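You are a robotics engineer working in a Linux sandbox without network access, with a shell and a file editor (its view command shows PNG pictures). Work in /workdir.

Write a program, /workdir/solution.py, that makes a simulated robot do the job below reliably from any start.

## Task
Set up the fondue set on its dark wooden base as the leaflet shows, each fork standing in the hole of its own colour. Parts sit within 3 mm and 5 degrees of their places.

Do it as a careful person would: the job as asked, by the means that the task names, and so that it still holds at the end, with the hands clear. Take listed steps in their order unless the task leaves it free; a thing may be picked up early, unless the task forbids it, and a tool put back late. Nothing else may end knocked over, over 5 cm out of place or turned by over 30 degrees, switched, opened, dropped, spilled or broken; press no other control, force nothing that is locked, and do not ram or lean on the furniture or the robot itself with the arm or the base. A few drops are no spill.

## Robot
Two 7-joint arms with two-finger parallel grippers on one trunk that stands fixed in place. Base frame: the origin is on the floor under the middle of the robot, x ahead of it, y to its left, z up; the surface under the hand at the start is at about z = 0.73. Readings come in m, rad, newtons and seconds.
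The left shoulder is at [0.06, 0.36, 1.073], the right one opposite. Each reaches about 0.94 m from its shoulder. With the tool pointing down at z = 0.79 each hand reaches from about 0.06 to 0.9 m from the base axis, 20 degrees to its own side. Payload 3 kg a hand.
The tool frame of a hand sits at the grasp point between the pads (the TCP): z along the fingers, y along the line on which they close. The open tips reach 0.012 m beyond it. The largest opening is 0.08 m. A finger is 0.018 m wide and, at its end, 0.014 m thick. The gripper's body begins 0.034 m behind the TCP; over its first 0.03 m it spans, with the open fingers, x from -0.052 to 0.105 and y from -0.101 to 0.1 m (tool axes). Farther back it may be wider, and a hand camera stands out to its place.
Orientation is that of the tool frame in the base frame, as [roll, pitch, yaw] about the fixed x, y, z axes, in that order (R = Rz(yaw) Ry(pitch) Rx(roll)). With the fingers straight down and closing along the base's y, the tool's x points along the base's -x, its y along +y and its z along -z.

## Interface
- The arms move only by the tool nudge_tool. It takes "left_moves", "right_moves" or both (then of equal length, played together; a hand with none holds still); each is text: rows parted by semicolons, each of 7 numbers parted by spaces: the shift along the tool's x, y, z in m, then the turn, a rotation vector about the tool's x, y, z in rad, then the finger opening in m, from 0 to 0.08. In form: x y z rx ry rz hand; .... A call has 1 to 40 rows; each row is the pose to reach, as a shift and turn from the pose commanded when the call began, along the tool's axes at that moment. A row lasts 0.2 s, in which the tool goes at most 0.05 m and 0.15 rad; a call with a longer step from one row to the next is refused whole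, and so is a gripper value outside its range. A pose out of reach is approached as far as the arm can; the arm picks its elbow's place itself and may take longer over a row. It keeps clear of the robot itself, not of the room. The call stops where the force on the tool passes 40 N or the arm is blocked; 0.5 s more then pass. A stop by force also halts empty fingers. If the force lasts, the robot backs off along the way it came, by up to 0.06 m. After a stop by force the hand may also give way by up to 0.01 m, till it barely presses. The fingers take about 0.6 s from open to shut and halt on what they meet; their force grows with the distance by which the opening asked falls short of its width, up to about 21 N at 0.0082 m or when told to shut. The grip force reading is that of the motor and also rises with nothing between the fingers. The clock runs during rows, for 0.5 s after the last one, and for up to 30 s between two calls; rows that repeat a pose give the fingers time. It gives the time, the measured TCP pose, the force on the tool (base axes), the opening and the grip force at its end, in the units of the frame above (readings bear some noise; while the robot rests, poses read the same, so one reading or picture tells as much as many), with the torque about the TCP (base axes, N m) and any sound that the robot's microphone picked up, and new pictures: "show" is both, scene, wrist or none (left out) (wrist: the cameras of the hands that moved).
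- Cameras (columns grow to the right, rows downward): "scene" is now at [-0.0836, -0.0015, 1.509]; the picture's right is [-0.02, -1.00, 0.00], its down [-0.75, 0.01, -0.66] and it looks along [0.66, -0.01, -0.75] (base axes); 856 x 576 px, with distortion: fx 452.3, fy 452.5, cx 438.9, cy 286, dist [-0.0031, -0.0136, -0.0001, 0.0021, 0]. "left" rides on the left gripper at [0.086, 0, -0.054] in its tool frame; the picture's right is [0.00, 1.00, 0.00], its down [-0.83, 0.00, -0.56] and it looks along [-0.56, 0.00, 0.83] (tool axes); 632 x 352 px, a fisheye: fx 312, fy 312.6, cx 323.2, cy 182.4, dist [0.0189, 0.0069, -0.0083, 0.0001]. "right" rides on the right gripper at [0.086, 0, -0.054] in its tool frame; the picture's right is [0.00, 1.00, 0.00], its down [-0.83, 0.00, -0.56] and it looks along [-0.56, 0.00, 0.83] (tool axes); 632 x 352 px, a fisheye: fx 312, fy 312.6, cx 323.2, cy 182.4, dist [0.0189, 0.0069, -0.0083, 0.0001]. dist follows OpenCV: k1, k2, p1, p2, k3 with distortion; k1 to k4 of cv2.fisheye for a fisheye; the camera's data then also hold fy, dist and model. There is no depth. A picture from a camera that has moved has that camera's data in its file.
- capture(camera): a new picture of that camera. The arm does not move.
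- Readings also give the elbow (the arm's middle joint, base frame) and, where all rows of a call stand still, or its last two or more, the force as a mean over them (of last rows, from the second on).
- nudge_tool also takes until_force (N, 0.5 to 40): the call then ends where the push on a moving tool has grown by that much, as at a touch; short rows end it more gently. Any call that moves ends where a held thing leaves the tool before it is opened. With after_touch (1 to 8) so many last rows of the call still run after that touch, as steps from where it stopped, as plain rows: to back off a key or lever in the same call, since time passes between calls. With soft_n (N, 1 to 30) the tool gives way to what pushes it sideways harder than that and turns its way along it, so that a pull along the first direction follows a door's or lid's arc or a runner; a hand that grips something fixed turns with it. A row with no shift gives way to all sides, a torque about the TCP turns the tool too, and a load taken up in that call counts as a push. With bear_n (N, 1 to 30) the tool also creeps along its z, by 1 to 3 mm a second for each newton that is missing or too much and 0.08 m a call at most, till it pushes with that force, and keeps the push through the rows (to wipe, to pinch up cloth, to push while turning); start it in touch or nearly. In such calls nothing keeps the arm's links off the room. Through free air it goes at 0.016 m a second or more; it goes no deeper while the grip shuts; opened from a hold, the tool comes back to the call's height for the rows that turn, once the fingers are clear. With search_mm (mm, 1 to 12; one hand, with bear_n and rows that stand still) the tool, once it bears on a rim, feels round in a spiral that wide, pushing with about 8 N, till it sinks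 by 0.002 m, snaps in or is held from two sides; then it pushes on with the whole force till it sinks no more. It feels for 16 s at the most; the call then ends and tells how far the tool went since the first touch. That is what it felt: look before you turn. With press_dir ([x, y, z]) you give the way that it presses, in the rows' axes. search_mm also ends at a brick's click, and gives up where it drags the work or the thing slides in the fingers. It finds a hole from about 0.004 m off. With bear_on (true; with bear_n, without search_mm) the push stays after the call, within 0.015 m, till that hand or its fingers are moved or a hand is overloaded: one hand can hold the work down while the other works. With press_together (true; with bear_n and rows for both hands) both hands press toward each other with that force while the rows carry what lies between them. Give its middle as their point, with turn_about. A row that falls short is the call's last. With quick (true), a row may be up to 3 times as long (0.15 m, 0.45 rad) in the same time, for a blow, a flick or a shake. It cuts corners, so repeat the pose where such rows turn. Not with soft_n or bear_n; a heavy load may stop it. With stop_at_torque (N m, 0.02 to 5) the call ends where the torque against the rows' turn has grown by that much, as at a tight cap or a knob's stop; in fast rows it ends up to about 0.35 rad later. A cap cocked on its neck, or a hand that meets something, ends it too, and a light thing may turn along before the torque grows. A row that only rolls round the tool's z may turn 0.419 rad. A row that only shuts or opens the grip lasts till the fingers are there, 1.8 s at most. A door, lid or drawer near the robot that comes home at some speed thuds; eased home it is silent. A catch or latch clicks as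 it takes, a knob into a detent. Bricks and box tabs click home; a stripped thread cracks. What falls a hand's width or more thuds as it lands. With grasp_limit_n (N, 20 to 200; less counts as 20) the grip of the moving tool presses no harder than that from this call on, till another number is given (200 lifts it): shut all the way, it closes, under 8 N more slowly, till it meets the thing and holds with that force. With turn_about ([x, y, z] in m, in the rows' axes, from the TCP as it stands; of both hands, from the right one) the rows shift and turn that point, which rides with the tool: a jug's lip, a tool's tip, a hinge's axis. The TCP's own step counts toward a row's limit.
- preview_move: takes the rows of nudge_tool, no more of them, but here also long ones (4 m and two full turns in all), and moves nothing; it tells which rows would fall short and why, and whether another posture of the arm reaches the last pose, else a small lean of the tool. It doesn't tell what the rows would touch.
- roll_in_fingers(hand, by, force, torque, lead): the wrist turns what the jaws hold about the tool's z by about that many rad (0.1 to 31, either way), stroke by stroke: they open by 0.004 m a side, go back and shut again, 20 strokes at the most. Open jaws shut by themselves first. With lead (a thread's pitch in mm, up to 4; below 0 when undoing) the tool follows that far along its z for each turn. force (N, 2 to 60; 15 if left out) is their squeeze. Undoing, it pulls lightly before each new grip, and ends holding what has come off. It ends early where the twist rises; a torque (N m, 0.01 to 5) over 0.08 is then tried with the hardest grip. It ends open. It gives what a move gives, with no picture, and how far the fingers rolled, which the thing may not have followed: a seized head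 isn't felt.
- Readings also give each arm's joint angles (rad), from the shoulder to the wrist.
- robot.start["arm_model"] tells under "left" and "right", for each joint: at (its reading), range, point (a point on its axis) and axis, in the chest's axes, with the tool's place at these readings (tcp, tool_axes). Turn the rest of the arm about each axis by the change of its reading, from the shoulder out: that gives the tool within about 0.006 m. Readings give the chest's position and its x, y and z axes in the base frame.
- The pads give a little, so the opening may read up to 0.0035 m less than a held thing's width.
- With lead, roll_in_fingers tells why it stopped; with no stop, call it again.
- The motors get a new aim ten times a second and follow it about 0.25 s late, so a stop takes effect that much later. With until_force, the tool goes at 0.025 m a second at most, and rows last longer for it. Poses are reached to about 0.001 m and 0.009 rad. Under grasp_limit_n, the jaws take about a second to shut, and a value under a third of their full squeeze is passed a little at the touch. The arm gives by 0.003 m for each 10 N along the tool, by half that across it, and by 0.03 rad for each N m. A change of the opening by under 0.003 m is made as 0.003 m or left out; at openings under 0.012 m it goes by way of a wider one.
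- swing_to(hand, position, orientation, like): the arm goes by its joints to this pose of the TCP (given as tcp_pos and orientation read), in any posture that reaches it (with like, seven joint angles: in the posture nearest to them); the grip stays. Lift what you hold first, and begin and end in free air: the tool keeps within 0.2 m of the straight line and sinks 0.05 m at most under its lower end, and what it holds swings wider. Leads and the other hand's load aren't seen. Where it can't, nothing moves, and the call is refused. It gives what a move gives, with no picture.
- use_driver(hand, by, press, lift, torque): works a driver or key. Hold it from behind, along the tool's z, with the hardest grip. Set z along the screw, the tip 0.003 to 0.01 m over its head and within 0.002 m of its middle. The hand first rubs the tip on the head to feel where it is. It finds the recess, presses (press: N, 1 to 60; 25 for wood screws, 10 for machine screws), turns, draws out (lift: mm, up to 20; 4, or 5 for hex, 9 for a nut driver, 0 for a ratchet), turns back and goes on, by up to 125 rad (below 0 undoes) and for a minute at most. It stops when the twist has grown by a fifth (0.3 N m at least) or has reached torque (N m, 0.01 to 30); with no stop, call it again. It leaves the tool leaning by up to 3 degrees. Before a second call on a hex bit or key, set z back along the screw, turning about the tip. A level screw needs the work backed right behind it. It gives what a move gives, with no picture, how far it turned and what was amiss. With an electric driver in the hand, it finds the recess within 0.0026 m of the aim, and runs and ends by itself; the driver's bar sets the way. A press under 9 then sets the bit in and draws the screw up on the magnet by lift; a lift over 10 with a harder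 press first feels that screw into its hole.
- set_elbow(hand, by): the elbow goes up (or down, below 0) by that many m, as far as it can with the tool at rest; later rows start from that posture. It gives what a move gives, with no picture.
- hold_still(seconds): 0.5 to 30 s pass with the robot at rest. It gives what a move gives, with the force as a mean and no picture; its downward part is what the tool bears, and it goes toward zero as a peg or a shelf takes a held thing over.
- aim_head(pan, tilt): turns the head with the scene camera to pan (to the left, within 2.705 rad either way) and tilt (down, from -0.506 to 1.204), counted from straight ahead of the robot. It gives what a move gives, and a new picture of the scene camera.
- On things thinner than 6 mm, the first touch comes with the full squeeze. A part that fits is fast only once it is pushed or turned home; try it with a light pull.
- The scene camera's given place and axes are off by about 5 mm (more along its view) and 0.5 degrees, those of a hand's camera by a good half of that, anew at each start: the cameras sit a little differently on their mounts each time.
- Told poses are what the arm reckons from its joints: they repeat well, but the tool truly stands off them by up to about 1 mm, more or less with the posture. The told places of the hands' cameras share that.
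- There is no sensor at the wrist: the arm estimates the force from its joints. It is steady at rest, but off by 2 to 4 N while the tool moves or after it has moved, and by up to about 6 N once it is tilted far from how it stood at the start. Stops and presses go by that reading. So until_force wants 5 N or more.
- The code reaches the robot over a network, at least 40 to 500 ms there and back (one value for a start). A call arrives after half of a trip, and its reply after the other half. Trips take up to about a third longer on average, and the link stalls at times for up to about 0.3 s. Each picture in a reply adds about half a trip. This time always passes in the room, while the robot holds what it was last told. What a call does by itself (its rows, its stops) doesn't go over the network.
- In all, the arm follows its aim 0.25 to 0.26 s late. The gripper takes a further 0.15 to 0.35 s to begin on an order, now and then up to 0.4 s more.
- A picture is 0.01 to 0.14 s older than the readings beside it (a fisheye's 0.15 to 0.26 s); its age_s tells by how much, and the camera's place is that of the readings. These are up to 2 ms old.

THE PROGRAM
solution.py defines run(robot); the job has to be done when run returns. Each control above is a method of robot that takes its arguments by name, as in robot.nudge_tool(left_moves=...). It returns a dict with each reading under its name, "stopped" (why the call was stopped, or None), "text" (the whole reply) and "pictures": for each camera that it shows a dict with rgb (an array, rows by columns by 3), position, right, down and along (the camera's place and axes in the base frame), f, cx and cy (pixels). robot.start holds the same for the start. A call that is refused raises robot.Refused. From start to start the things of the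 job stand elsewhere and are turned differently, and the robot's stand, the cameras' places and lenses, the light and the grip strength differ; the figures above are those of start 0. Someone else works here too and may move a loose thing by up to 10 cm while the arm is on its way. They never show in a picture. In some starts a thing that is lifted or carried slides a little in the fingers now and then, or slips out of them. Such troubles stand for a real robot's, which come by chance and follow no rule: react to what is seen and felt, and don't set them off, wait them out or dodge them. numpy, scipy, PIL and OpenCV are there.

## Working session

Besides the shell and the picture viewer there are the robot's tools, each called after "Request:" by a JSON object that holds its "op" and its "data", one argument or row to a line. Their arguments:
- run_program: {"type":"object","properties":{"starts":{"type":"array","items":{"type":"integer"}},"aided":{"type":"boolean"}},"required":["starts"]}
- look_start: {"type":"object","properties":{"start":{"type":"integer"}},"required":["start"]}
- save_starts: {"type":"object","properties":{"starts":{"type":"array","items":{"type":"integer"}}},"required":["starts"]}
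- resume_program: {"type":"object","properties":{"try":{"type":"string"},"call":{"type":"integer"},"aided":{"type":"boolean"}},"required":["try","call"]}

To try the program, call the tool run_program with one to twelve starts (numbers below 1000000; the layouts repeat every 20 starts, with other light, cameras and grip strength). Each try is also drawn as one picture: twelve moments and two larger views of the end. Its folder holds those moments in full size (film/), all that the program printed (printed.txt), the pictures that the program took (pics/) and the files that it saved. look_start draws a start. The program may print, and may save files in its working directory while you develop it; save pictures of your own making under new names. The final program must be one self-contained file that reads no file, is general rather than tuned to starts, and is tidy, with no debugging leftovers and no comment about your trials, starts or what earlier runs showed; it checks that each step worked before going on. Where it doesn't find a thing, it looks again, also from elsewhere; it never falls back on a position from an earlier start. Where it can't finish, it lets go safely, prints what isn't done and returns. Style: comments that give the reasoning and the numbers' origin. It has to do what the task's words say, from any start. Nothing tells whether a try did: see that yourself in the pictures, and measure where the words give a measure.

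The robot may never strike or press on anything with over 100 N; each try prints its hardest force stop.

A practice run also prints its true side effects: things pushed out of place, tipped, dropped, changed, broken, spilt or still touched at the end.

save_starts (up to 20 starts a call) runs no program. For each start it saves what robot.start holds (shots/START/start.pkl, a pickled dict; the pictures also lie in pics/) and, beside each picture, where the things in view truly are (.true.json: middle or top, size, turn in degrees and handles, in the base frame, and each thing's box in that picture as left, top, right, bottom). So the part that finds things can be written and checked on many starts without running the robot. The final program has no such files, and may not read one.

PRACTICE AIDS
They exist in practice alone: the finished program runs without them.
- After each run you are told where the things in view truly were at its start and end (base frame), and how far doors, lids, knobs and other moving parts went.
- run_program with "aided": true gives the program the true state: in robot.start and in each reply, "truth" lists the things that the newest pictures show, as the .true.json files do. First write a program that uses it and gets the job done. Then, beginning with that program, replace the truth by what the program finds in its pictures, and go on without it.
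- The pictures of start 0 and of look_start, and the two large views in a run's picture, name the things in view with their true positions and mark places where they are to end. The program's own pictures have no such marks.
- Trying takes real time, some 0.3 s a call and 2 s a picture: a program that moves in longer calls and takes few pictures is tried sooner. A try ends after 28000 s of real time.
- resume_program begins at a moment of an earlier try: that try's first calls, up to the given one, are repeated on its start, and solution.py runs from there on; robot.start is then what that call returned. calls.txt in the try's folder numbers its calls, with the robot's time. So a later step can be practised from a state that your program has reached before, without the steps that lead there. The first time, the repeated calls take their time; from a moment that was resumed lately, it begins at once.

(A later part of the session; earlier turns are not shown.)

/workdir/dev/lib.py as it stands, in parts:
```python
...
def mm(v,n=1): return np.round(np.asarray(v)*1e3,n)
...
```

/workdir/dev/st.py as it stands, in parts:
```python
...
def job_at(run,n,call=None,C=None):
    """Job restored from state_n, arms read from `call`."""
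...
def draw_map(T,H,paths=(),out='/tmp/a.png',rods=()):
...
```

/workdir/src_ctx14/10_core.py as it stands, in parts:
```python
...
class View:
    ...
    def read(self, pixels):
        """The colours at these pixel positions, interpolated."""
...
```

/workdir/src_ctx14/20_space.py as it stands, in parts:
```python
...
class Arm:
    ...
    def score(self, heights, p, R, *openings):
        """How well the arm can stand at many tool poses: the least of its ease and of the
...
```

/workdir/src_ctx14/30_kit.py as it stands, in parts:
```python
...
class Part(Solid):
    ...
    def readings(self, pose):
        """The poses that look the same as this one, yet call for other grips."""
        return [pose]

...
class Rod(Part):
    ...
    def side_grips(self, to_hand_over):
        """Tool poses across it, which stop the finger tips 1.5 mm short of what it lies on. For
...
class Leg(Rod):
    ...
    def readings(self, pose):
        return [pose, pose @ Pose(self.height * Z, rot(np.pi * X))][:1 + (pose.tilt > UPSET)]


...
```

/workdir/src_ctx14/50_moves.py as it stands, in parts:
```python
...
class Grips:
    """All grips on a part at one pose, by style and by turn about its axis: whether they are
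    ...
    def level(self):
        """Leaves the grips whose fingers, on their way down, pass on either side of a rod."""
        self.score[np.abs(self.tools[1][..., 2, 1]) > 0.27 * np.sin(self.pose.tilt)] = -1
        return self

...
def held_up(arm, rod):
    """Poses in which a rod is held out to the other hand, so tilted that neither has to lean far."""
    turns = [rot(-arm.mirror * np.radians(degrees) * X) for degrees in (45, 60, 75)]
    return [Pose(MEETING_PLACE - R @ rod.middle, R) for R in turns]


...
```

```bash
cd /workdir && cat src/30_kit.py
```

```text
# ---------------------------------------------------------------------------------------------
# The kit. Sizes were measured in close views and by touch. Each part's frame has its origin in
# the middle of its underside and z along its axis; the base's x runs along its length.
# ---------------------------------------------------------------------------------------------

DECK, BLOCK_TOP, BOARD_THICKNESS = 0.020, 0.045, 0.009
FORK_HOLES = np.array([[x, y, BLOCK_TOP] for x in (-0.127, 0.127) for y in (0.05, 0.0, -0.05)])
LEG_HOLES = np.array([0.059 * heading(a) + DECK * Z for a in np.radians([90, 210, 330])])
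PAINT_RADIUS, FORK_HOLE_RADIUS, LEG_HOLE_RADIUS, RECESS_RADIUS = 0.013, 0.006, 0.0041, 0.029
# Against the wood, brass has less blue for its green, the red enamel less green for its red, and
# paper more blue for its red.
GOLD_INSIDE, RED_INSIDE, PALE_INSIDE = unit([[0, -0.6, 1], [-0.5, 1, 0.3], [0.4, 0, -1]])
FINE = 0.002                    # spacing of the points that fill the height map

# The base lies in a nest of battens on the parts board, which also bears the racks and rails.
BOARD = ((-0.42, -0.093, -BOARD_THICKNESS), (0.42, 0.217, 0.0))
BLOCKS = (((-0.145, -0.075, 0), (-0.109, 0.075, BLOCK_TOP)),
          ((0.109, -0.075, 0), (0.145, 0.075, BLOCK_TOP)))
FORK_RACK = ((0.167, 0.139, 0), (0.413, 0.165, 0.030))
LEG_RACK = ((-0.158, 0.149, 0), (-0.032, 0.175, 0.011))
FIXTURES = Solid(boxes=[
    BOARD, *BLOCKS, FORK_RACK, LEG_RACK, ((-0.145, -0.075, 0), (0.145, 0.075, DECK)),
    ((-0.155, -0.085, 0), (0.155, 0.085, 0.006)),
    ((-0.369, -0.088, 0), (-0.361, 0.052, 0.008)), ((-0.299, -0.088, 0), (-0.291, 0.052, 0.008))])
FIXTURE_SURFACE = FIXTURES.points(FINE)
BARE_BOARD, BOARD_COLOUR = np.linspace((-0.2, 0.11, 0), (0.41, 0.11, 0), 60), (1.0, 0.86, 0.67)
FORK_SLOTS = np.array([[0.1853 + 0.042 * i, 0.1521, 0.0] for i in range(6)])
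LEG_SLOTS = np.array([[-0.05 - 0.045 * i, 0.1626, 0.003] for i in range(3)])

BASE_MARKS = Edges.join(
    [circle(PAINT_RADIUS, BLOCK_TOP, BRIGHT_INSIDE, 24, hole) for hole in FORK_HOLES]
    + [circle(FORK_HOLE_RADIUS, BLOCK_TOP, DARK_INSIDE, 16, hole) for hole in FORK_HOLES]
    + [circle(LEG_HOLE_RADIUS, DECK, DARK_INSIDE, 16, hole) for hole in LEG_HOLES])
RACK_MARKS = Edges.join([circle(0.0056, FORK_RACK[1][2], DARK_INSIDE, 16, slot) for slot in FORK_SLOTS]
                        + [circle(LEG_HOLE_RADIUS, LEG_RACK[1][2], DARK_INSIDE, 16, slot) for slot in LEG_SLOTS])


def base_marks(eye):
    """The paint rings and holes, which give the base's pose finely from close by."""
    return BASE_MARKS


def all_marks(eye):
    """With the racks' holes as well, for work at the racks."""
    return Edges.join([BASE_MARKS, RACK_MARKS])


def at_racks(pose):
    return pose.p[1] > FORK_RACK[0][1]


def base_outline(eye):
    """What shows of the base and its board from afar; it tells their two ends apart."""
    return Edges.join([BASE_MARKS, box_outline(*BOARD, eye, ANY, 0.02)]
                      + [box_outline(*block, eye, DARK_INSIDE, 0.01) for block in BLOCKS])


# The leaflet is a sheet that leans back on two ribs and a foot plate; y points to its reader.
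LEAFLET_HALF, LEAFLET_DEPTH, LEAFLET_HEIGHT, LEAFLET_RIDGE = 0.21, 0.0965, 0.268, -0.0575
LEAFLET = Solid(boxes=[
    ((-LEAFLET_HALF, np.interp(z, (0, LEAFLET_HEIGHT), (-LEAFLET_DEPTH, LEAFLET_RIDGE - 0.004)), z),
     (LEAFLET_HALF, np.interp(z, (0, LEAFLET_HEIGHT), (LEAFLET_DEPTH, LEAFLET_RIDGE)),
      z + LEAFLET_HEIGHT / 20)) for z in np.arange(20) * LEAFLET_HEIGHT / 20])
LEAFLET_SURFACE = LEAFLET.points(FINE)


def leaflet_outline(eye):
    """The sheet's top and sides, and its foot (from the front) or the plate's (from behind)."""
    top, front, back = (np.array([0, y, z]) for y, z in (
        (LEAFLET_RIDGE, LEAFLET_HEIGHT), (LEAFLET_DEPTH, 0), (-LEAFLET_DEPTH, 0.002)))
    side, from_behind = LEAFLET_HALF * X, eye[1] < 0
    foot = back if from_behind else front
    pieces = [line(top - side, top + side, Z, PALE_INSIDE, 24),
              line(foot - side, foot + side, -Z, PALE_INSIDE, 24)]
    for end in (side, -side):
        pieces.append(line(top + end, front + end, end, PALE_INSIDE, 20))
        pieces.append(line(back + end, front + end, end, PALE_INSIDE, 20 * from_behind))
    return Edges.join(pieces)


GREY = (0.57, 1.5)              # blue over red of a colourless thing, even if it mirrors the wood
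AIMED_MISFIT = 0.67             # a third of the job's tolerance is kept in hand for errors of sight
UPSET = 0.12                    # three times the tilt that a socket allows a rod


class Part(Solid):
    """One part of the set: its shape, its look and how it is held. Its seat and its likeliest
    pose are in the base's frame; it has no pose while it is held or before it is first found."""

    shape = ()                  # tubes, and boxes if any
    circles = ()                # (radius, height) of those that show from afar; a rod has none
    patch = ()                  # (radius, height) of circles on which its colour is read
    blueness = (0.0, np.inf)    # the range of its blue as a share of its red
    stands_at = 0.0             # how far over the board it is laid out
    period = 0.0                # the turn after which it looks and fits the same; 0 if round
    grip_radius = 0.0           # where the TCP stands: 0 on the axis, else astride a wall
    grip_height = 0.0
    widths = ()                 # the least and the most that the fingers read when they hold it
    opening = FULL_OPENING
    leans = (-45, 45)           # the hand's least and greatest lean on it, in degrees
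    over_flange = False         # whether the finger tips stand just above a part of it
    sink = 0.0                  # how far it goes into what holds it
    sockets = ()                # for a rod, the places where it can stand
    spins = (0.0,)              # the turns that it may make as the pads shut on it
    top_shows = True            # whether a picture tells how high it is between the pads

    def __init__(self, pose=None):
        super().__init__(*self.shape)
        self.name = type(self).__name__.lower()
        self.surface, self.skin = self.points(FINE), self.points(0.008)
        self.height, self.radius = self.surface[:, 2].max(), self.tubes[:, 1].max()
        self.middle = self.height / 2 * Z
        self.patch_points = np.concatenate([ring_points(r, z, 24) for r, z in self.patch])
        self.pose, self.lost = pose, pose is None
        self.fallen = False                     # whether it is a rod that is in no socket
        self.located = False                    # whether such a rod has been seen from two sides
        self.missed_at = []                     # where it was last upright, before a search for it
        self.dropped_at = None                  # where it left the fingers, until it is taken again
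        self.askew = False                      # whether a mishap may have turned it unseen
        self.failed_grips = []                  # tool poses that could not be reached or shut on it
        self.gripped = self.in_hand = None      # its pose in the tool frame: at first, and now
        self.home, self.seat = pose, None       # where it was laid out, and where it belongs
        self.rests_on = []
        self.displaced = []                     # the forks moved out of its way, with their places
        self.tries, self.allowed = 0, AIMED_MISFIT

    # Its look

    def edges(self, eye):
        """The edges of its body, for a camera at `eye`."""
        raise NotImplementedError

    def marks(self, eye):
        """Further edges, which tell how a round body is turned."""
        return []

    def unhidden(self, pieces, eye):
        edges = Edges.join(pieces)
        return edges.only(~self.hides(edges.points, eye))

    def outline(self, eye):
        return self.unhidden(self.edges(eye) + self.marks(eye), eye)

    def marks_found(self, view, pose):
        """How many points of its marks lie on edges of the picture, and how many are in sight."""
        edges, normals, _ = edges_in_sight(view, lambda eye: self.unhidden(self.marks(eye), eye), pose)
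        pixels = view.project(pose(edges.points))
        found, weight = match_edges(view, pixels, normals, edges.contrast, 2)
        return np.sum(weight * (np.abs(np.sum((found - pixels) * normals, 1)) < 1.6)), len(weight)

    def colour_in(self, view, pose):
        colours = view.colours(pose(self.patch_points))
        return np.median(colours, 0) + 1 if len(colours) else None

    def shows(self, view, fit):
        """Whether a fit is one of this part: by its edges and, unless it is held or fits well
        where it is expected, by its colour."""
        held = self.pose is None and not self.lost
        expected = not self.lost or self.sockets and fit.pose.tilt < UPSET
        return fit.support > 0.45 and fit.in_view > 0.25 and bool(
            held or expected and fit.support > 0.72 or self.has_colour(self.colour_in(view, fit.pose), fit))

    def has_colour(self, colour, fit):
        return colour is None or self.blueness[0] < colour[2] / colour[0] < self.blueness[1]

    def socket_at(self, pose):
        """The pose, nearest to this one, in which it stands in a socket; None if it is in none."""
        return next((upright(socket, pose.yaw) for socket in self.sockets
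                     if pose.tilt < UPSET and np.linalg.norm(socket - pose.p) < 0.01), None)

    @property
    def lies(self):
        return self.fallen and self.pose.tilt > UPSET

    @property
    def haunts(self):
        """Where it may be, for all that is known, while it has not been seen well."""
        if self.lost:
            return [self.pose, *self.missed_at]
        return self.missed_at if self.lies and not self.located else []

    # Its grips

    def grips(self):
        """Tool poses in the part's frame; turned about the part's axis they give all others."""
        grips = []
        for lean in np.radians(np.arange(self.leans[0], self.leans[1] + 1, 7.5)):
            # A leaning finger's corner reaches lower than its tip.
            rise = (0.009 * abs(np.sin(lean)) + 0.012 * (np.cos(lean) - 1)) * self.over_flange
            grips += [Pose((0, y, self.grip_height + rise), tool_turn(0, lean))
                      for y in {self.grip_radius, -self.grip_radius}]
        return grips

    def can_grip(self, p, R, askew):
        return np.ones(p.shape[:-1], bool)

    def readings(self, pose):
        """The poses that look the same as this one, yet call for other grips."""
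        return [pose]

    def feel_turn(self, width):
        """How far it is turned from what was thought, by the width at which it is held."""
        return 0.0

    # Its seat

    @property
    def aim(self):
        """The seat, moved most of the way to where the parts under it were seen to stand."""
        offsets = [below.pose.p - below.seat.p for below in self.rests_on if below.misfit < 2]
        return self.seat.shifted(0.7 * np.mean(offsets, 0) * (1, 1, 0)) if offsets else self.seat

    @property
    def misfit(self):
        """How far from its seat it was last seen, as a share of the job's 3 mm and 5 degrees."""
        if self.lost or self.pose is None or self.seat is None:
            return np.inf
        off = self.seat.inv() @ self.pose
        turn = wrap(off.yaw, self.period) if self.period else 0
        return max(np.linalg.norm(off(self.middle) - self.middle) / 0.003,
                   np.hypot(off.tilt, turn) / np.radians(5))


class Cup(Part):
    shape = ([(0.025, 0.028, 0.0, 0.036), (0.0, 0.025, 0.0, 0.003)],)
    circles = ((0.025, 0.036), (0.028, 0.036))
    patch, blueness = ((0.008, 0.0355), (0.016, 0.0355)), GREY
    grip_height, widths, opening, sink = 0.027, (0.052, 0.059), 0.076, 0.0105

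    def edges(self, eye):
        # The polished wall mirrors the wood around it; only the bright lip stands out.
        return [circle(0.025, 0.0356, DARK_INSIDE, 64), circle(0.028, 0.0349, BRIGHT_INSIDE, 64)]


class Crown(Part):
    shape = ([(0.0, 0.024, 0.0, 0.006), (0.0, 0.029, 0.006, 0.010), (0.0105, 0.0145, 0.010, 0.024)],)
    circles = ((0.029, 0.009), (0.0105, 0.024))
    patch, blueness = ((0.017, 0.010), (0.026, 0.010)), (0.0, 0.72)
    period = np.pi / 6
    grip_height, widths, opening, sink = 0.0245, (0.025, 0.032), 0.052, 0.006
    leans, over_flange = (-30, 30), True
    spins = np.radians(np.arange(-15, 15, 5))
    DOTS = Edges.join([circle(0.0025, 0.010, DARK_INSIDE, 8, 0.022 * heading(a))
                       for a in np.radians(np.arange(0, 360, 30))])

    def edges(self, eye):
        return [rim(0.0288, 0.009, 1, 1, eye, GOLD_INSIDE), rim(0.0288, 0.0067, 1, -1, eye, GOLD_INSIDE),
                circle(0.01075, 0.0235, DARK_INSIDE, 32)]

    def marks(self, eye):
        return [self.DOTS]


class Ring(Part):
    shape = ([(0.047, 0.071, 0.0, 0.009)],)
    circles = ((0.071, 0.006), (0.047, 0.006))
    patch, blueness = ((0.052, 0.009), (0.066, 0.009)), GREY
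    stands_at = 0.008
    period = 2 * np.pi / 3
    grip_radius, grip_height, widths, opening, sink = 0.059, 0.009, (0.021, 0.028), 0.044, 0.0095
    leans = (-22.5, 22.5)
    HOLES = Edges.join([circle(0.0045, 0.009, ANY, 20, hole) for hole in LEG_HOLES])

    def edges(self, eye):
        return [rim(r, z, wall, face, eye, DARK_INSIDE, count=72)
                for r, wall in ((0.071, 1), (0.047, -1))
                for z, face in ((0.0086, 1), (0.0005, -1))]

    def marks(self, eye):
        return [self.HOLES]

    def can_grip(self, p, R, askew):
        """Between the holes, so that the pins come up clear of the fingers."""
        return np.linalg.norm(p[..., None, :2] - LEG_HOLES[:, :2], axis=-1).min(-1) > 0.02


class Pot(Part):
    shape = ([(0.0712, 0.0745, 0.024, 0.079), (0.0, 0.069, 0.013, 0.024), (0.0, 0.046, 0.0, 0.013)],
             [((-0.019, 0.070, 0.058), (0.019, 0.091, 0.0652)),
              ((-0.019, -0.091, 0.058), (0.019, -0.070, 0.0652))])
    circles = ((0.071, 0.079), (0.0745, 0.079))
    patch, blueness = ((0.04, 0.079), (0.06, 0.079)), GREY
    period = np.pi
    grip_radius, grip_height, widths, opening, sink = 0.073, 0.066, (0.0008, 0.0075), 0.030, 0.0065
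    leans = (-22.5, 22.5)

    def edges(self, eye):
        return [circle(0.071, 0.0778, -RED_INSIDE, 120), fillet(0.0744, 0.0795, 1, 0.0024, eye, count=120),
                flanks(0.0744, 0.025, 0.070, eye, count=16),
                fillet(0.0744, 0.009, -1, 0.015, eye, count=120)]

    def marks(self, eye):
        # The boxes above are the handles' cores; their skins lie 1 mm further out, rounded.
        handles = Edges.join([box_outline(low - 0.001, high + 0.001, eye, ANY, 0.0015, 0.0042)
                              for low, high in self.boxes])
        return [handles.only(np.abs(handles.points[:, 1]) > 0.078)]

    def can_grip(self, p, R, askew):
        """Beside a handle, and with the camera on that side, so that it sees the handle."""
        beside = np.abs(p[..., 0])
        return (beside > 0.034) & (beside < 0.064) & (R[..., 0, 0] * p[..., 0] < 0)


class Collar(Part):
    shape = ([(0.040, 0.070, 0.0, 0.005), (0.040, 0.076, 0.005, 0.008), (0.040, 0.043, 0.008, 0.024)],)
    circles = ((0.076, 0.007), (0.040, 0.024))
    patch, blueness = ((0.055, 0.008), (0.069, 0.008)), GREY
    grip_radius, grip_height, widths, opening, sink = 0.0415, 0.0225, (0.0008, 0.0075), 0.026, 0.0065
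    leans, over_flange = (-22.5, 22.5), True

    def edges(self, eye):
        return [rim(0.076, 0.008, 1, 1, eye, count=96), rim(0.076, 0.006, 1, -1, eye, count=96),
                rim(0.043, 0.0235, 1, 1, eye, crease=ANY), circle(0.0399, 0.0235)]


class Rod(Part):
    """A part that stands only in a socket. One that has fallen is taken from the side, and the
    other hand then takes it from there as if it stood."""

    barrel = ()                 # radius, bottom and top of its thick stretch
    holds = ()                  # the heights at which it is held out to the other hand

    @property
    def barrel_middle(self):
        return np.mean(self.barrel[1:]) * Z

    def likeness(self, colours):
        """A measure that is higher on its barrel than on what is around."""
        raise NotImplementedError

    def side_grips(self, to_hand_over):
        """Tool poses across it, which stop the finger tips 1.5 mm short of what it lies on. For
        the other hand to take it, the camera and the hand's lean must keep away from its top."""
        holds = self.holds if to_hand_over else np.arange(0.008, self.height - 0.005, 0.02)
        grips, body = [], KDTree(self.surface)
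        for z, side, degrees in itertools.product(holds, (1, -1), range(45, 136, 15)):
            if not to_hand_over or degrees >= 75 and z + 0.11 < self.grip_height or (
                    degrees >= 90 and side == 1):
                lean = np.radians(degrees)
                short = 0.012 * np.sin(lean) + 0.009 * abs(np.cos(lean)) - self.barrel[0] + 0.0015
                grips.append(Pose((-side * short, 0, z), tool_turn(0, side * lean)))
        return [grip for grip in grips if body.query(grip(HAND_SKIN))[0].min() > 0.008]


class Leg(Rod):
    shape = ([(0.0, 0.00375, 0.0, 0.087), (0.0, 0.0073, 0.008, 0.079)],)
    barrel = (0.0073, 0.008, 0.079)
    patch, blueness = ((0.0073, 0.03), (0.0073, 0.055)), GREY
    grip_height, widths, opening, sink = 0.060, (0.011, 0.018), 0.030, 0.008
    sockets = (*LEG_SLOTS, *(LEG_HOLES - sink * Z))
    holds = (0.018, 0.028)

    def edges(self, eye):
        return [flanks(0.0073, 0.010, 0.077, eye, DARK_INSIDE, 24),
                rim(0.0073, 0.008, 1, -1, eye, DARK_INSIDE, count=32),
                rim(0.0073, 0.079, 1, 1, eye, DARK_INSIDE, ANY, count=32)]

    def likeness(self, colours):
        return -np.log(colours.mean(-1) + 10) - 2 * np.linalg.norm(tint_of(colours), axis=-1)

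    def readings(self, pose):
        return [pose, pose @ Pose(self.height * Z, rot(np.pi * X))][:1 + (pose.tilt > UPSET)]


class Fork(Rod):
    shape = ([(0.0, 0.0052, 0.0, 0.088), (0.0, 0.002, 0.088, 0.165)],
             [((-0.004, -0.0004, 0.165), (0.004, 0.0004, 0.194))])
    barrel = (0.0052, 0.0, 0.088)
    patch = ((0.001, 0.045), (0.001, 0.06), (0.001, 0.075))
    period = np.pi
    grip_height, widths, opening, sink = 0.175, (0.0008, 0.012), 0.018, 0.035
    leans = (-30, 22.5)         # beyond these its lower end is behind the pads, or out of the picture
    sockets = (*FORK_SLOTS, *(FORK_HOLES - sink * Z))
    holds = (0.01, 0.025, 0.04, 0.055, 0.075, 0.11)
    STEM = Solid(shape[0])
    # The head is a Y of wire. Its two branches show well; the tines are mostly between the pads.
    BRANCHES = [Pose(0.165 * Z, rot(slant * Y)) for slant in (0.29, -0.29)]
    HEAD = (0.0081, 0.0027)     # what the fingers read across both tines, and on their flat
    tint = None                 # of its handle, once that has been seen

    def edges(self, eye):
        # It is seen against the holes and their paint, whose rims must not pass for its own.
        contrast = ANY if self.tint is None else -unit(self.tint)
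        return [flanks(0.0052, 0.003, 0.085, eye, contrast, 16),
                rim(0.0051, 0.0, 1, -1, eye, contrast, count=32),
                rim(0.0052, 0.0882, 1, 1, eye, contrast, count=32)]

    @property
    def top_shows(self):
        """The branches serve where its turn is known and the pads don't lie flat on them."""
        return not self.askew and (self.pose is not None or abs(self.gripped.R[1, 1]) < 0.5)

    def marks(self, eye):
        """Its steel: the shaft and the branches."""
        if not self.top_shows:
            return [flanks(0.002, 0.1, 0.16, eye, count=16)]
        return [flanks(0.002, 0.1, 0.16, eye, count=10)] + [
            flanks(0.0012, 0.005, 0.0095, pose.inv()(eye), count=8).placed(pose) for pose in self.BRANCHES]

    def unhidden(self, pieces, eye):
        edges = Edges.join(pieces)
        return edges.only(~self.STEM.hides(edges.points, eye))

    def likeness(self, colours):
        tints, hue = tint_of(colours), unit(self.tint)
        return np.maximum(tints @ hue - np.linalg.norm(np.cross(tints, hue), axis=-1), 0)

    def has_colour(self, colour, fit):
        """Its thin edges are matched by chance more often, so more of them and its colour must be
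        in sight. The glossy handle mirrors the wood, which moves its hue by up to 35 degrees and
        takes up to a third of its tint; steel has under half."""
        if fit.support < 0.55 or colour is None:
            return False
        return self.tint is None or tint_of(colour) @ unit(self.tint) > max(
            np.cos(np.radians(42)) * np.linalg.norm(tint_of(colour)), 0.5 * np.linalg.norm(self.tint))

    def can_grip(self, p, R, askew):
        """Across both tines, which keeps it from turning; if it may be askew, by their flat, as
        the pads then turn it square, and with little lean, which gives the best view of it."""
        return (np.abs(R[..., int(askew), 1]) > 0.999) & (R[..., 2, 2] < -0.95 * askew)

    def readings(self, pose):
        return [spun(pose, turn) for turn in np.arange(6 if self.fallen else 1) * np.pi / 6]

    def feel_turn(self, width):
        """Friction can hold the head skewed between the pads. Which way is not felt, so the two
        are tried in turn; from the width across the tines on, it is nearer to that than to flat."""
        across, flat = self.HEAD
        self.askew &= width > flat + 0.0013
        if not self.askew:
            return 0.0
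        if width > across - 0.0003:
            return np.pi / 2
        return (-1) ** self.tries * (np.arcsin(width / np.hypot(across, flat)) - np.arctan2(flat, across))
```

```bash
cd /workdir && cat dev/lib.py; ls runs/028_start244 | tr '\n' ' '; cat > /tmp/t1.py <<'E'
exec(open('/workdir/dev/st.py').read())
job,C=job_at('028_start244',51)
T=job.table; f=[p for p in T.parts if p.fallen][0]
print(mm(f.pose.p),f.pose.axis,mm(f.seat.p))
heights=T.heights(f); poses=f.readings(T.base@f.pose)
for arm in job.arms:
    for pose in poses[:2]:
        g=Grips(arm,heights,f,pose,side_grips=f.side_grips(True)); print(arm.side,'src',g.score.max(1).round(2),g.level().score.max(1).round(2))
    for pose in held_up(arm,f):
        g=Grips(arm,heights,f,pose,side_grips=f.side_grips(True)); print(arm.side,'tgt',g.score.max(1).round(2))
draw_map(T,T.heights())
E
python /tmp/t1.py
```

```text
import pickle,sys,glob,json,time
from PIL import Image,ImageDraw
for f in sorted(glob.glob('/workdir/src/*.py')): exec(compile(open(f).read(),f,'exec'))
CUP,CROWN,LEG,RING,POT,COLLAR,FORK=Cup(),Crown(),Leg(),Ring(),Pot(),Collar(),Fork()
np.set_printoptions(suppress=True,linewidth=200)
def mm(v,n=1): return np.round(np.asarray(v)*1e3,n)
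def matched(v,outline,pose,reach=2):
    e,n,_=edges_in_sight(v,outline,pose); P=v.project(pose(e.points)); f,w=match_edges(v,P,n,e.contrast,reach); return e,P,n,f,w
def overlay(v,items,size=600,pad=12,box=None):
    M=[matched(v,o,p) for o,p in items]; U=np.concatenate([m[1] for m in M]) if M else []
    if box is None:
        lo,hi=(U.min(0)-pad,U.max(0)+pad) if len(U) else (np.zeros(2),np.array(v.rgb.shape[1::-1])); c=(lo+hi)/2; h=(hi-lo).max()/2; box=[int(c[0]-h),int(c[1]-h),int(c[0]-h)+int(2*h),int(c[1]-h)+int(2*h)]
    k=size/(box[2]-box[0]); im=Image.fromarray(v.rgb.astype(np.uint8)).crop(box).resize((size,int(k*(box[3]-box[1]))),Image.BICUBIC); D=ImageDraw.Draw(im)
    r=1.3 if k>1.5 else .6
    for e,P,n,f,w in M:
        for u,o in zip(P,(w>0.3)&(np.abs(np.sum((f-P)*n,1))<1)): x,y=(u+.5-box[:2])*k; D.ellipse((x-r,y-r,x+r,y+r),fill=(0,255,0) if o else (255,0,255))
    return im.rotate(180) if v.fisheye else im
def sheet(ims,cols,out='/tmp/a.png',tags=None):
    w=max(i.width for i in ims);h=max(i.height for i in ims); W=Image.new('RGB',(w*cols,h*-(-len(ims)//cols)))
    for k,i in enumerate(ims):
        if tags: ImageDraw.Draw(i).text((3,3),str(tags[k]),fill=(255,255,0))
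        W.paste(i,((k%cols)*w,(k//cols)*h))
    W.save(out)
class FakeRobot:
    def __init__(s,start): s.start=start; s.Refused=KeyError
def start_of(n): return pickle.load(open(f'/workdir/shots/{n}/start.pkl','rb'))
def truth_of(n):
    T=[]
    for c in ['scene','left','right']:
        for t in json.load(open(f'/workdir/shots/{n}/pics/000_{c}.true.json'))['things']:
            if not any(u['name']==t['name'] and u['centre']==t['centre'] for u in T): T.append(t)
    return T
NAMES={'burner cup':CUP,'burner crown':CROWN,'stand leg':LEG,'pot ring':RING,'cheese pot':POT,'splash collar':COLLAR,'fondue fork':FORK}
def piece_fit(obs,kind,fixed=()):
    """obs: (view,pose). Joint fit of a radial and axial offset per outline piece, poses free."""
    rows=[];n=len(kind.edges(Z)); J=[];r=[];W=[];cnt=np.zeros(n)
    for oi,(v,pose) in enumerate(obs):
        eye=pose.inv()(v.pose.p)
        for pi,pc in enumerate(kind.edges(eye)):
            pc=pc.only(~kind.hides(pc.points,eye)); e,P,nn,f,w=matched(v,lambda _:pc,pose,3)
            if not len(P): continue
            d=np.sum((f-P)*nn,1); j=np.zeros((len(P),2*n+6*len(obs))); s=lambda q:np.sum((v.project(q)-P)*nn,1)/1e-5
            j[:,2*pi]=s(pose(e.points+1e-5*unit(e.outward*[1,1,0]))); j[:,2*pi+1]=s(pose(e.points+1e-5*Z))
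            for a in range(6): j[:,2*n+6*oi+a]=s(pose.stepped(1e-5*np.eye(6)[a])(e.points))
            J.append(j);r.append(d);W.append(w);cnt[pi]+=len(d); rows+= [pi]*len(d)
    J=np.concatenate(J);r=np.concatenate(r);W=np.concatenate(W);rows=np.array(rows); x=np.zeros(J.shape[1])
    sg=np.r_[np.full(2*n,.002),np.tile([.003,.003,.003,.05,.05,.05],len(obs))]; sg[list(fixed)]=1e-6
    for sc in (2,1.5,1,.7,.5,.5):
        w=W/(1+((r-J@x)/sc)**2)**2; x=np.linalg.solve(J.T@(w[:,None]*J)+np.diag(sg**-2.),J.T@(w*r))
    for pi in range(n): m=rows==pi; print('   piece',pi,'out %+.2f z %+.2f'%tuple(x[2*pi:2*pi+2]*1e3),'n',m.sum(),'sup %.2f'%np.mean(W[m]*(np.abs(r-J@x)[m]<1)),'mad %.2f'%np.median(np.abs(r-J@x)[m]))
def true_base(n):
    T=truth_of(n%20)+truth_of(n%20+20); b=[t for t in T if t['name']=='pot ring'][0]
    return upright([*b['centre'][:2],0.739],np.radians(b['yaw']))@Pose([0.33,0.018,0])
def true_things(n):
    T=[]
    for t in truth_of(n%20)+truth_of(n%20+20):
        if not any(u['name']==t['name'] and np.linalg.norm(np.subtract(u['centre'],t['centre']))<.01 for u in T): T.append(t)
    return T
def calls_of(run):
    out=[]
    for n in sorted(glob.glob(f'/workdir/runs/{run}/calls_*.pkl')):
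        f=open(n,'rb')
        while True:
            try: out.append(pickle.load(f))
            except EOFError: break
    for c in out:
        for p in c[2]['pictures'].values(): p['rgb']=cv2.imdecode(np.frombuffer(p['rgb'],np.uint8),-1)
    return out
def fits_of(run):
    out=[];f=open(glob.glob(f'/workdir/runs/{run}/fits.pkl')[0],'rb')
    while True:
        try: out.append(pickle.load(f))
        except EOFError: return out
def pose_of(r,s): return Pose(r[s+'_tcp_pos'],Rotation.from_euler('xyz',r[s+'_orientation']).as_matrix())
def view_of(C,f):
    r=C[f['call']][2]; cam=Pose(*f['cam']); pic=min((p for k,p in r['pictures'].items()),key=lambda p:np.linalg.norm(p['position']-cam.p)); v=View(pic,f.get('cast',1)); v.pose=cam
    v.screens=[(Pose(p,R),Solid(t,b)) for p,R,t,b in f['screens']]; return v
KINDS={k.name:k for k in NAMES.values()}
def part_of(f):
    k=type(KINDS[f['name']])()
    if f.get('tint') is not None: k.tint=f['tint']
    k.askew=f.get('askew',False); k.lost=f.get('lost',False); k.pose=None if f.get('held') else Pose(); k.gripped=Pose(R=f.get('gR'))
    return k
def outline_of(f): return base_marks if f['name']=='base' else part_of(f).outline
def guess_of(f): return Guess(Pose(*f['guess']),f['sigma'],Pose(*f['frame']))
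calls.txt calls_00.pkl calls_01.pkl calls_02.pkl film film.png fits.pkl log.txt pics printed.txt solution.py state_000.pkl state_003.pkl state_015.pkl state_027.pkl state_041.pkl state_051.pkl state_062.pkl state_074.pkl state_085.pkl state_096.pkl state_108.pkl state_122.pkl state_132.pkl state_143.pkl [201.7  64.3   5.4] [ 0.99988118 -0.01540675 -0.00051317] [394.9 150.1  -0.1]
left src [-0.06 -0.19 -0.06 -0.2  -0.24 -0.39 -0.29 -0.28 -0.04 -0.43 -0.11 -0.05 -0.12 -0.01 -0.02 -0.39 -0.29 -0.25 -0.01 -0.64 -0.02 -0.14 -0.01 -0.08 -0.2  -0.39 -0.29 -0.17 -0.01 -0.16 -0.03 -0.13 -0.04
 -0.11 -0.02 -0.08 -0.29 -0.09 -0.21 -0.39 -0.09 -0.02 -0.13 -0.3  -0.02 -0.06] [-0.06 -0.19 -0.09 -0.72 -0.72 -1.   -1.   -1.   -0.04 -0.72 -0.11 -0.05 -0.12 -0.73 -0.73 -1.   -1.   -1.   -0.21 -0.73 -0.2  -0.14 -0.01 -0.73 -0.73 -1.   -1.   -1.   -0.01 -0.73 -0.56 -0.13 -0.04
 -0.11 -0.73 -1.   -1.   -1.   -0.21 -0.73 -0.09 -0.14 -0.13 -0.73 -0.63 -0.06]
left src [-0.06 -0.19 -0.06 -0.2  -0.24 -0.39 -0.29 -0.28 -0.04 -0.43 -0.11 -0.05 -0.12 -0.01 -0.02 -0.39 -0.29 -0.25 -0.01 -0.64 -0.02 -0.14 -0.01 -0.08 -0.2  -0.39 -0.29 -0.17 -0.01 -0.16 -0.03 -0.13 -0.04
 -0.11 -0.02 -0.08 -0.29 -0.09 -0.21 -0.39 -0.09 -0.02 -0.13 -0.3  -0.02 -0.06] [-0.06 -0.19 -0.09 -0.72 -0.72 -1.   -1.   -1.   -0.04 -0.72 -0.11 -0.05 -0.12 -0.73 -0.73 -1.   -1.   -1.   -0.21 -0.73 -0.2  -0.14 -0.01 -0.73 -0.73 -1.   -1.   -1.   -0.01 -0.73 -0.56 -0.13 -0.04
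 -0.11 -0.73 -1.   -1.   -1.   -0.21 -0.73 -0.09 -0.14 -0.13 -0.73 -0.63 -0.06]
left tgt [ 1.    1.    0.58 -1.16 -2.91  1.    1.    0.58 -1.16 -2.91  1.    1.    0.58 -1.16 -2.91  1.    1.    0.58 -1.16 -2.91  1.    1.    0.58 -1.16 -2.91  1.    1.    0.58 -1.16 -2.91  1.    1.    0.58
 -1.16 -2.91  1.    1.    0.58 -1.16 -2.91  1.    0.58 -1.16 -2.91  1.    0.58]
left tgt [ 1.    1.    1.    0.58 -1.16  1.    1.    1.    0.58 -1.16  1.    1.    1.    0.58 -1.16  0.95  0.94  1.    0.58 -1.16  1.    1.    1.    0.58 -1.16  0.95  0.81  1.    0.58 -1.16  1.    1.    1.
  0.58 -1.16  0.95  0.68  1.    0.58 -1.16  1.    1.    0.58 -1.16  1.    1.  ]
left tgt [1.   1.   1.   1.   0.58 1.   0.41 0.95 1.   0.58 1.   1.   1.   1.   0.58 1.   0.45 0.75 1.   0.58 1.   1.   1.   1.   0.58 1.   0.45 0.56 1.   0.58 1.   1.   1.   1.   0.58 1.   0.45 0.39 1.
 0.58 1.   1.   1.   0.58 1.   1.  ]
right src [-0.07 -0.01 -0.06 -0.12 -0.02 -0.07 -0.04 -0.06 -0.39 -0.14 -0.15 -0.07 -0.01 -0.08 -0.03 -0.15 -0.1  -0.14 -0.19 -0.24 -0.12 -0.15 -0.17 -0.03 -0.01 -0.12 -0.15 -0.62 -0.28 -0.01 -0.09 -0.07 -0.1
 -0.07 -0.03 -0.09 -0.07 -0.48 -0.1  -0.17 -0.24 -0.05 -0.01 -0.01 -0.06 -0.02] [-0.18 -0.01 -0.93 -0.77 -0.48 -0.18 -0.04 -0.72 -0.72 -0.72 -0.15 -0.07 -0.86 -0.77 -0.46 -0.15 -0.1  -0.72 -0.73 -0.73 -0.12 -0.2  -0.79 -0.78 -0.45 -0.12 -0.17 -0.73 -0.73 -0.73 -0.09 -0.08 -0.72
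 -0.78 -0.43 -0.09 -0.23 -0.73 -0.73 -0.73 -0.3  -0.62 -0.79 -0.42 -0.06 -0.44]
right src [-0.07 -0.01 -0.06 -0.12 -0.02 -0.07 -0.04 -0.06 -0.39 -0.14 -0.15 -0.07 -0.01 -0.08 -0.03 -0.15 -0.1  -0.14 -0.19 -0.24 -0.12 -0.15 -0.17 -0.03 -0.01 -0.12 -0.15 -0.62 -0.28 -0.01 -0.09 -0.07 -0.1
 -0.07 -0.03 -0.09 -0.07 -0.48 -0.1  -0.17 -0.24 -0.05 -0.01 -0.01 -0.06 -0.02] [-0.18 -0.01 -0.93 -0.77 -0.48 -0.18 -0.04 -0.72 -0.72 -0.72 -0.15 -0.07 -0.86 -0.77 -0.46 -0.15 -0.1  -0.72 -0.73 -0.73 -0.12 -0.2  -0.79 -0.78 -0.45 -0.12 -0.17 -0.73 -0.73 -0.73 -0.09 -0.08 -0.72
 -0.78 -0.43 -0.09 -0.23 -0.73 -0.73 -0.73 -0.3  -0.62 -0.79 -0.42 -0.06 -0.44]
right tgt [ 1.    1.    0.58 -1.16 -2.91  1.    1.    0.58 -1.16 -2.91  1.    1.    0.58 -1.16 -2.91  1.    1.    0.58 -1.16 -2.91  1.    1.    0.58 -1.16 -2.91  1.    1.    0.58 -1.16 -2.91  1.    1.    0.58
 -1.16 -2.91  1.    1.    0.58 -1.16 -2.91  1.    0.58 -1.16 -2.91  1.    0.58]
right tgt [ 1.    1.    1.    0.58 -1.16  1.    1.    1.    0.58 -1.16  1.    1.    1.    0.58 -1.16  0.95  0.94  1.    0.58 -1.16  1.    1.    1.    0.58 -1.16  0.95  0.81  1.    0.58 -1.16  1.    1.    1.
  0.58 -1.16  0.95  0.68  1.    0.58 -1.16  1.    1.    0.58 -1.16  1.    1.  ]
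right tgt [1.   1.   1.   1.   0.58 1.   0.41 0.95 1.   0.58 1.   1.   1.   1.   0.58 1.   0.45 0.75 1.   0.58 1.   1.   1.   1.   0.58 1.   0.45 0.55 1.   0.58 1.   1.   1.   1.   0.58 1.   0.45 0.39 1.
 0.58 1.   1.   1.   0.58 1.   1.  ]
```

View /tmp/a.png

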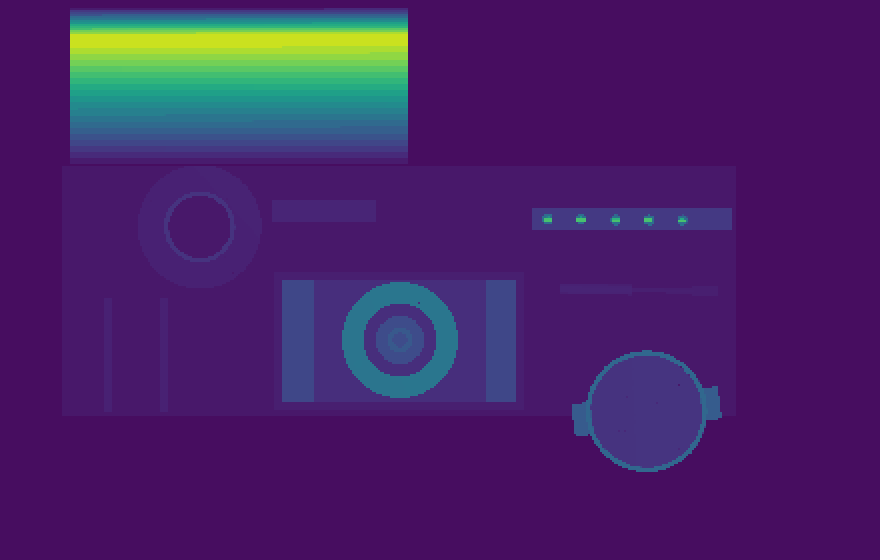

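```bash
cd /workdir && sed -n 1,200p src/20_space.py
```

```text
# ---------------------------------------------------------------------------------------------
# The hands, and the room that they need
# ---------------------------------------------------------------------------------------------

def fingers(opening):
    """Pad, slanted shank and root of both fingers, in the tool frame."""
    half = opening / 2
    left = [((-0.009, half, -0.012), (0.009, half + 0.014, 0.012)),
            ((-0.010, half + 0.002, -0.021), (0.010, half + 0.021, -0.012)),
            ((-0.010, half + 0.008, -0.034), (0.010, half + 0.027, -0.021))]
    return Solid(boxes=left + [((a[0], -b[1], a[2]), (b[0], -a[1], b[2])) for a, b in left])


def pad_outline(opening):
    """Edges of the black pads and of their white shanks, as the hand camera sees them. The sizes
    were fitted to pictures of many cameras, whose mounts' errors average out."""
    front, top, tip, seam, back = 0.00875, -0.00595, 0.009, 0.0092, 0.0141
    pieces = []
    for mirror in ((1, 1, 1), (1, -1, 1)):
        for a, b, outward, contrast, count in (
                ((front, seam, top + 0.002), (front, seam, tip - 0.002), Y, DARK_INSIDE, 14),
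                ((0.007, seam - 0.001, top), (-0.007, seam - 0.001, top), Y, DARK_INSIDE, 10),
                ((front, 0.001, tip), (front, seam - 0.001, tip), Z, DARK_INSIDE, 8),
                ((front, seam + 0.001, tip), (front, back - 0.001, tip), Z, ANY, 3),
                ((front, 0.002, top), (front, seam - 0.001, top), -Z, ANY, 6),
                ((front, back, top + 0.004), (front, back, tip - 0.002), Y, ANY, 10)):
            a, b = (np.add(p, opening / 2 * Y) * mirror for p in (a, b))
            pieces.append(line(a, b, outward * mirror, contrast, count))
    return Edges.join(pieces)


# The hand in its tool frame, measured in side views: the body; then the box on its back, the
# camera, its strut, and the arm's last link.
PALM = ((-0.024, -0.103, -0.112), (0.024, 0.103, -0.034))
HAND = Solid([(0.046, 0.046, -0.20, -0.107)],
             [PALM, ((-0.053, -0.018, -0.082), (-0.025, 0.018, -0.040)),
              ((0.078, -0.017, -0.082), (0.112, 0.017, -0.046)),
              ((0.024, -0.007, -0.098), (0.078, 0.007, -0.070))])
HAND_SKIN = HAND.points(0.014)
# The hand camera's nominal place on the tool: it looks 34.2 degrees back toward the fingers.
CAMERA_MOUNT = Pose((0.086, 0, -0.054), rot(-0.5971 * Y) @ rot(np.pi / 2 * Z))

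# The clearance that is ample, (sideways, below). The wrist's is large because the arm picks its
# elbow's place itself, which moves the wrist by a few cm.
AMPLE_FINGERS, AMPLE_HAND, AMPLE_WRIST = (0.0075, 0.003), (0.02, 0.012), (0.04, 0.04)
AMPLE_UNDER_WAY = (0.015, 0.015)


class HeightMap:
    """How high the things on the table stand at each place. The hand always comes from above,
    so whatever is under a thing's top counts as solid. `clutter` is a second such map, of things
    whose heights are only guessed."""

    CELL = 0.0025
    ORIGIN = np.array([0.0, -1.0])
    SHAPE = (520, 800)

    def __init__(self, level, clutter=None):
        self.level, self.heights = level, np.full(self.SHAPE, level, np.float32)
        self.clutter = clutter or self
        self.grown = {}

    @classmethod
    def places(cls, z):
        xy = np.moveaxis(np.indices(cls.SHAPE), 0, -1) * cls.CELL + cls.ORIGIN
        return np.dstack([xy, np.full(cls.SHAPE, z)])

    @classmethod
    def cells(cls, points):
        return tuple(np.clip(((points[..., i] - float(cls.ORIGIN[i])) / cls.CELL + 0.5)
                             .astype(np.int32), 0, cls.SHAPE[i] - 1) for i in range(2))

    def add(self, points):
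        """Raises the map to these surface points, which lie closer together than its cells."""
        np.maximum.at(self.heights, self.cells(points), points[:, 2].astype(np.float32))
        self.grown = {}

    def within(self, margin):
        """The map of the greatest heights within `margin`."""
        radius = int(round(margin / self.CELL))
        if radius not in self.grown:
            disc = cv2.getStructuringElement(cv2.MORPH_ELLIPSE, (2 * radius + 1,) * 2)
            self.grown[radius] = cv2.dilate(self.heights, disc)
        return self.grown[radius]

    def gap(self, points, margin=0.0):
        """How far each set of points (..., n, 3) stands above everything within `margin`."""
        return np.min(points[..., 2] - self.within(margin)[self.cells(points)], -1)

    def room(self, points, ample):
        """Clearance of each set of points as a share of `ample`: 1 at most, and below 0 where
        they are inside something."""
        cells, (sideways, below) = self.cells(points), ample
        gaps = {share: np.min(points[..., 2] - self.within(share * sideways)[cells], -1)
                for share in (0.33, 0.67, 1.0)}
        return np.max([np.minimum(share, gap / below) for share, gap in gaps.items()], 0)


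# ---------------------------------------------------------------------------------------------
# The arms
# ---------------------------------------------------------------------------------------------

DOWN = np.diag([-1.0, 1.0, -1.0])
FULL_OPENING, PAD_WIDTH = 0.08, 0.018
# Lengths from the arm model: TCP to the wrist's level, the wrist's sideways step, shoulder to
# elbow, elbow to wrist, and the angle by which the forearm's axis misses the elbow.
WRIST_BACK, WRIST_STEP, UPPER_ARM, FOREARM, FOREARM_SKEW = 0.207, 0.088, 0.3266, 0.3928, 0.2116
LONGEST_REACH = 0.708           # 11 mm short of the stretched arm
# Wrist and forearm, as the head camera shows them, are covered by balls of 52 mm radius. Their
# centres: (along the wrist's hinge toward the other arm, back along the forearm).
WRIST_BALLS = ((0, 0), (0.04, 0), (0.08, 0), (0.075, 0.06), (0.055, 0.12), (0.02, 0.18), (0, 0.24))
WRIST_DOME = 0.052 * np.concatenate([ring_points(np.sin(t), -np.cos(t), count)
                                     for t, count in ((0, 1), (0.5, 6), (1.0, 10), (1.5, 12))])


def tool_turn(yaw, lean=0.0):
    """Fingers down, camera behind them when seen along `yaw`; lean tips them away from it."""
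    return rot(yaw * Z) @ rot(-lean * Y) @ DOWN


class Posture:
    """Where wrist and forearm stand for tool poses (p, R), with the elbow up."""

    def __init__(self, arm, p, R):
        z = R[..., 2]
        hub = p - WRIST_BACK * z
        outward = unit((hub - arm.shoulder) * [1, 1, 0])
        forearm = unit(outward - 0.5 * Z)
        for _ in range(4):
            step = unit(forearm - np.sum(forearm * z, -1, keepdims=True) * z)
            wrist = hub - WRIST_STEP * step
            reach = np.linalg.norm(wrist - arm.shoulder, axis=-1, keepdims=True)
            ahead = (wrist - arm.shoulder) / reach
            up = unit(Z - ahead[..., 2:] * ahead)
            cosine = (FOREARM ** 2 + reach ** 2 - UPPER_ARM ** 2) / (2 * FOREARM * reach)
            slope = np.arccos(np.clip(cosine, -1, 1)) + FOREARM_SKEW
            forearm = np.cos(slope) * ahead - np.sin(slope) * up
        self.wrist, self.forearm, self.reach = wrist, forearm, reach[..., 0]
        slope -= FOREARM_SKEW
        self.elbow = wrist - FOREARM * (np.cos(slope) * ahead - np.sin(slope) * up)
        self.hinge = -arm.mirror * np.cross(z, step)
        bend = (np.arccos(np.clip(np.sum(forearm * z, -1), -1, 1))
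                * np.sign(np.sum(step * outward, -1)))
        # The last joint reads 0 with the camera toward the wrist; the two arms are mirrored.
        roll = arm.mirror * np.arctan2(np.sum(step * R[..., 1], -1), -np.sum(step * R[..., 0], -1))
        middle, half_range = np.mean(arm.roll_range), np.ptp(arm.roll_range) / 2
        self.roll = middle + wrap(roll - middle)
        # 1 is comfortable and 0 the limit: of the arm's length, of folding it (0.26 m), of the
        # wrist coming straight (its two rolls then line up), and of the last joint's range.
        self.ease = np.minimum.reduce([
            (LONGEST_REACH - self.reach) / 0.03, (self.reach - 0.26) / 0.04,
            (bend - 0.25) / 0.2, (half_range - 0.25 - np.abs(self.roll - middle)) / 0.2,
            np.ones_like(self.reach)])

    def skin(self):
        """Points on the underside of the wrist and of the forearm's last 0.24 m."""
        centres = [self.wrist + a * self.hinge - b * self.forearm for a, b in WRIST_BALLS]
        points = np.stack(centres, -2)[..., None, :] + WRIST_DOME
        return points.reshape(*self.reach.shape, len(centres) * len(WRIST_DOME), 3).astype(np.float32)


def straight(poses, stride):
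    """Rows that lead from pose to pose in even steps of at most `stride` m, or 5 rad for each m
    of it."""
    efforts = np.cumsum([0] + [max(np.linalg.norm(b.p - a.p), 1e-9,
                                   np.linalg.norm(rotvec(a.R.T @ b.R)) / 5) / stride
                               for a, b in zip(poses, poses[1:])])
    marks = np.interp(np.linspace(0, efforts[-1], int(efforts[-1]) + 2)[1:-1], efforts,
                      np.arange(len(poses)))
    return [poses[int(mark)].toward(poses[int(mark) + 1], mark % 1) for mark in marks] + [poses[-1]]


class Trouble(Exception):
    """Something did not go as planned; the text says what."""


class Arm:
    """One arm with its hand camera. Every move is reckoned from the measured pose, so that the
    small steady gap between that and the commanded one drops out."""

    def __init__(self, robot, side):
        self.robot, self.side = robot, side
        self.mirror = -1 if side == "left" else 1
        start = robot.start
        model = start["arm_model"][side]
        self.shoulder = np.add(start["chest position"], model["point"][0])
        self.roll_range = model["range"][6]
        self.take_readings(start)
        self.opening = FULL_OPENING
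        self.mount_error, self.mount_support, self.cast = Pose(), 0.0, np.ones(3)

    def take_readings(self, reply):
        self.reply = reply
        angles = reply[self.side + "_orientation"]
        self.pose = Pose(reply[self.side + "_tcp_pos"],
                         Rotation.from_euler("xyz", angles).as_matrix())
        self.width = reply[self.side + "_gripper_width"]
```

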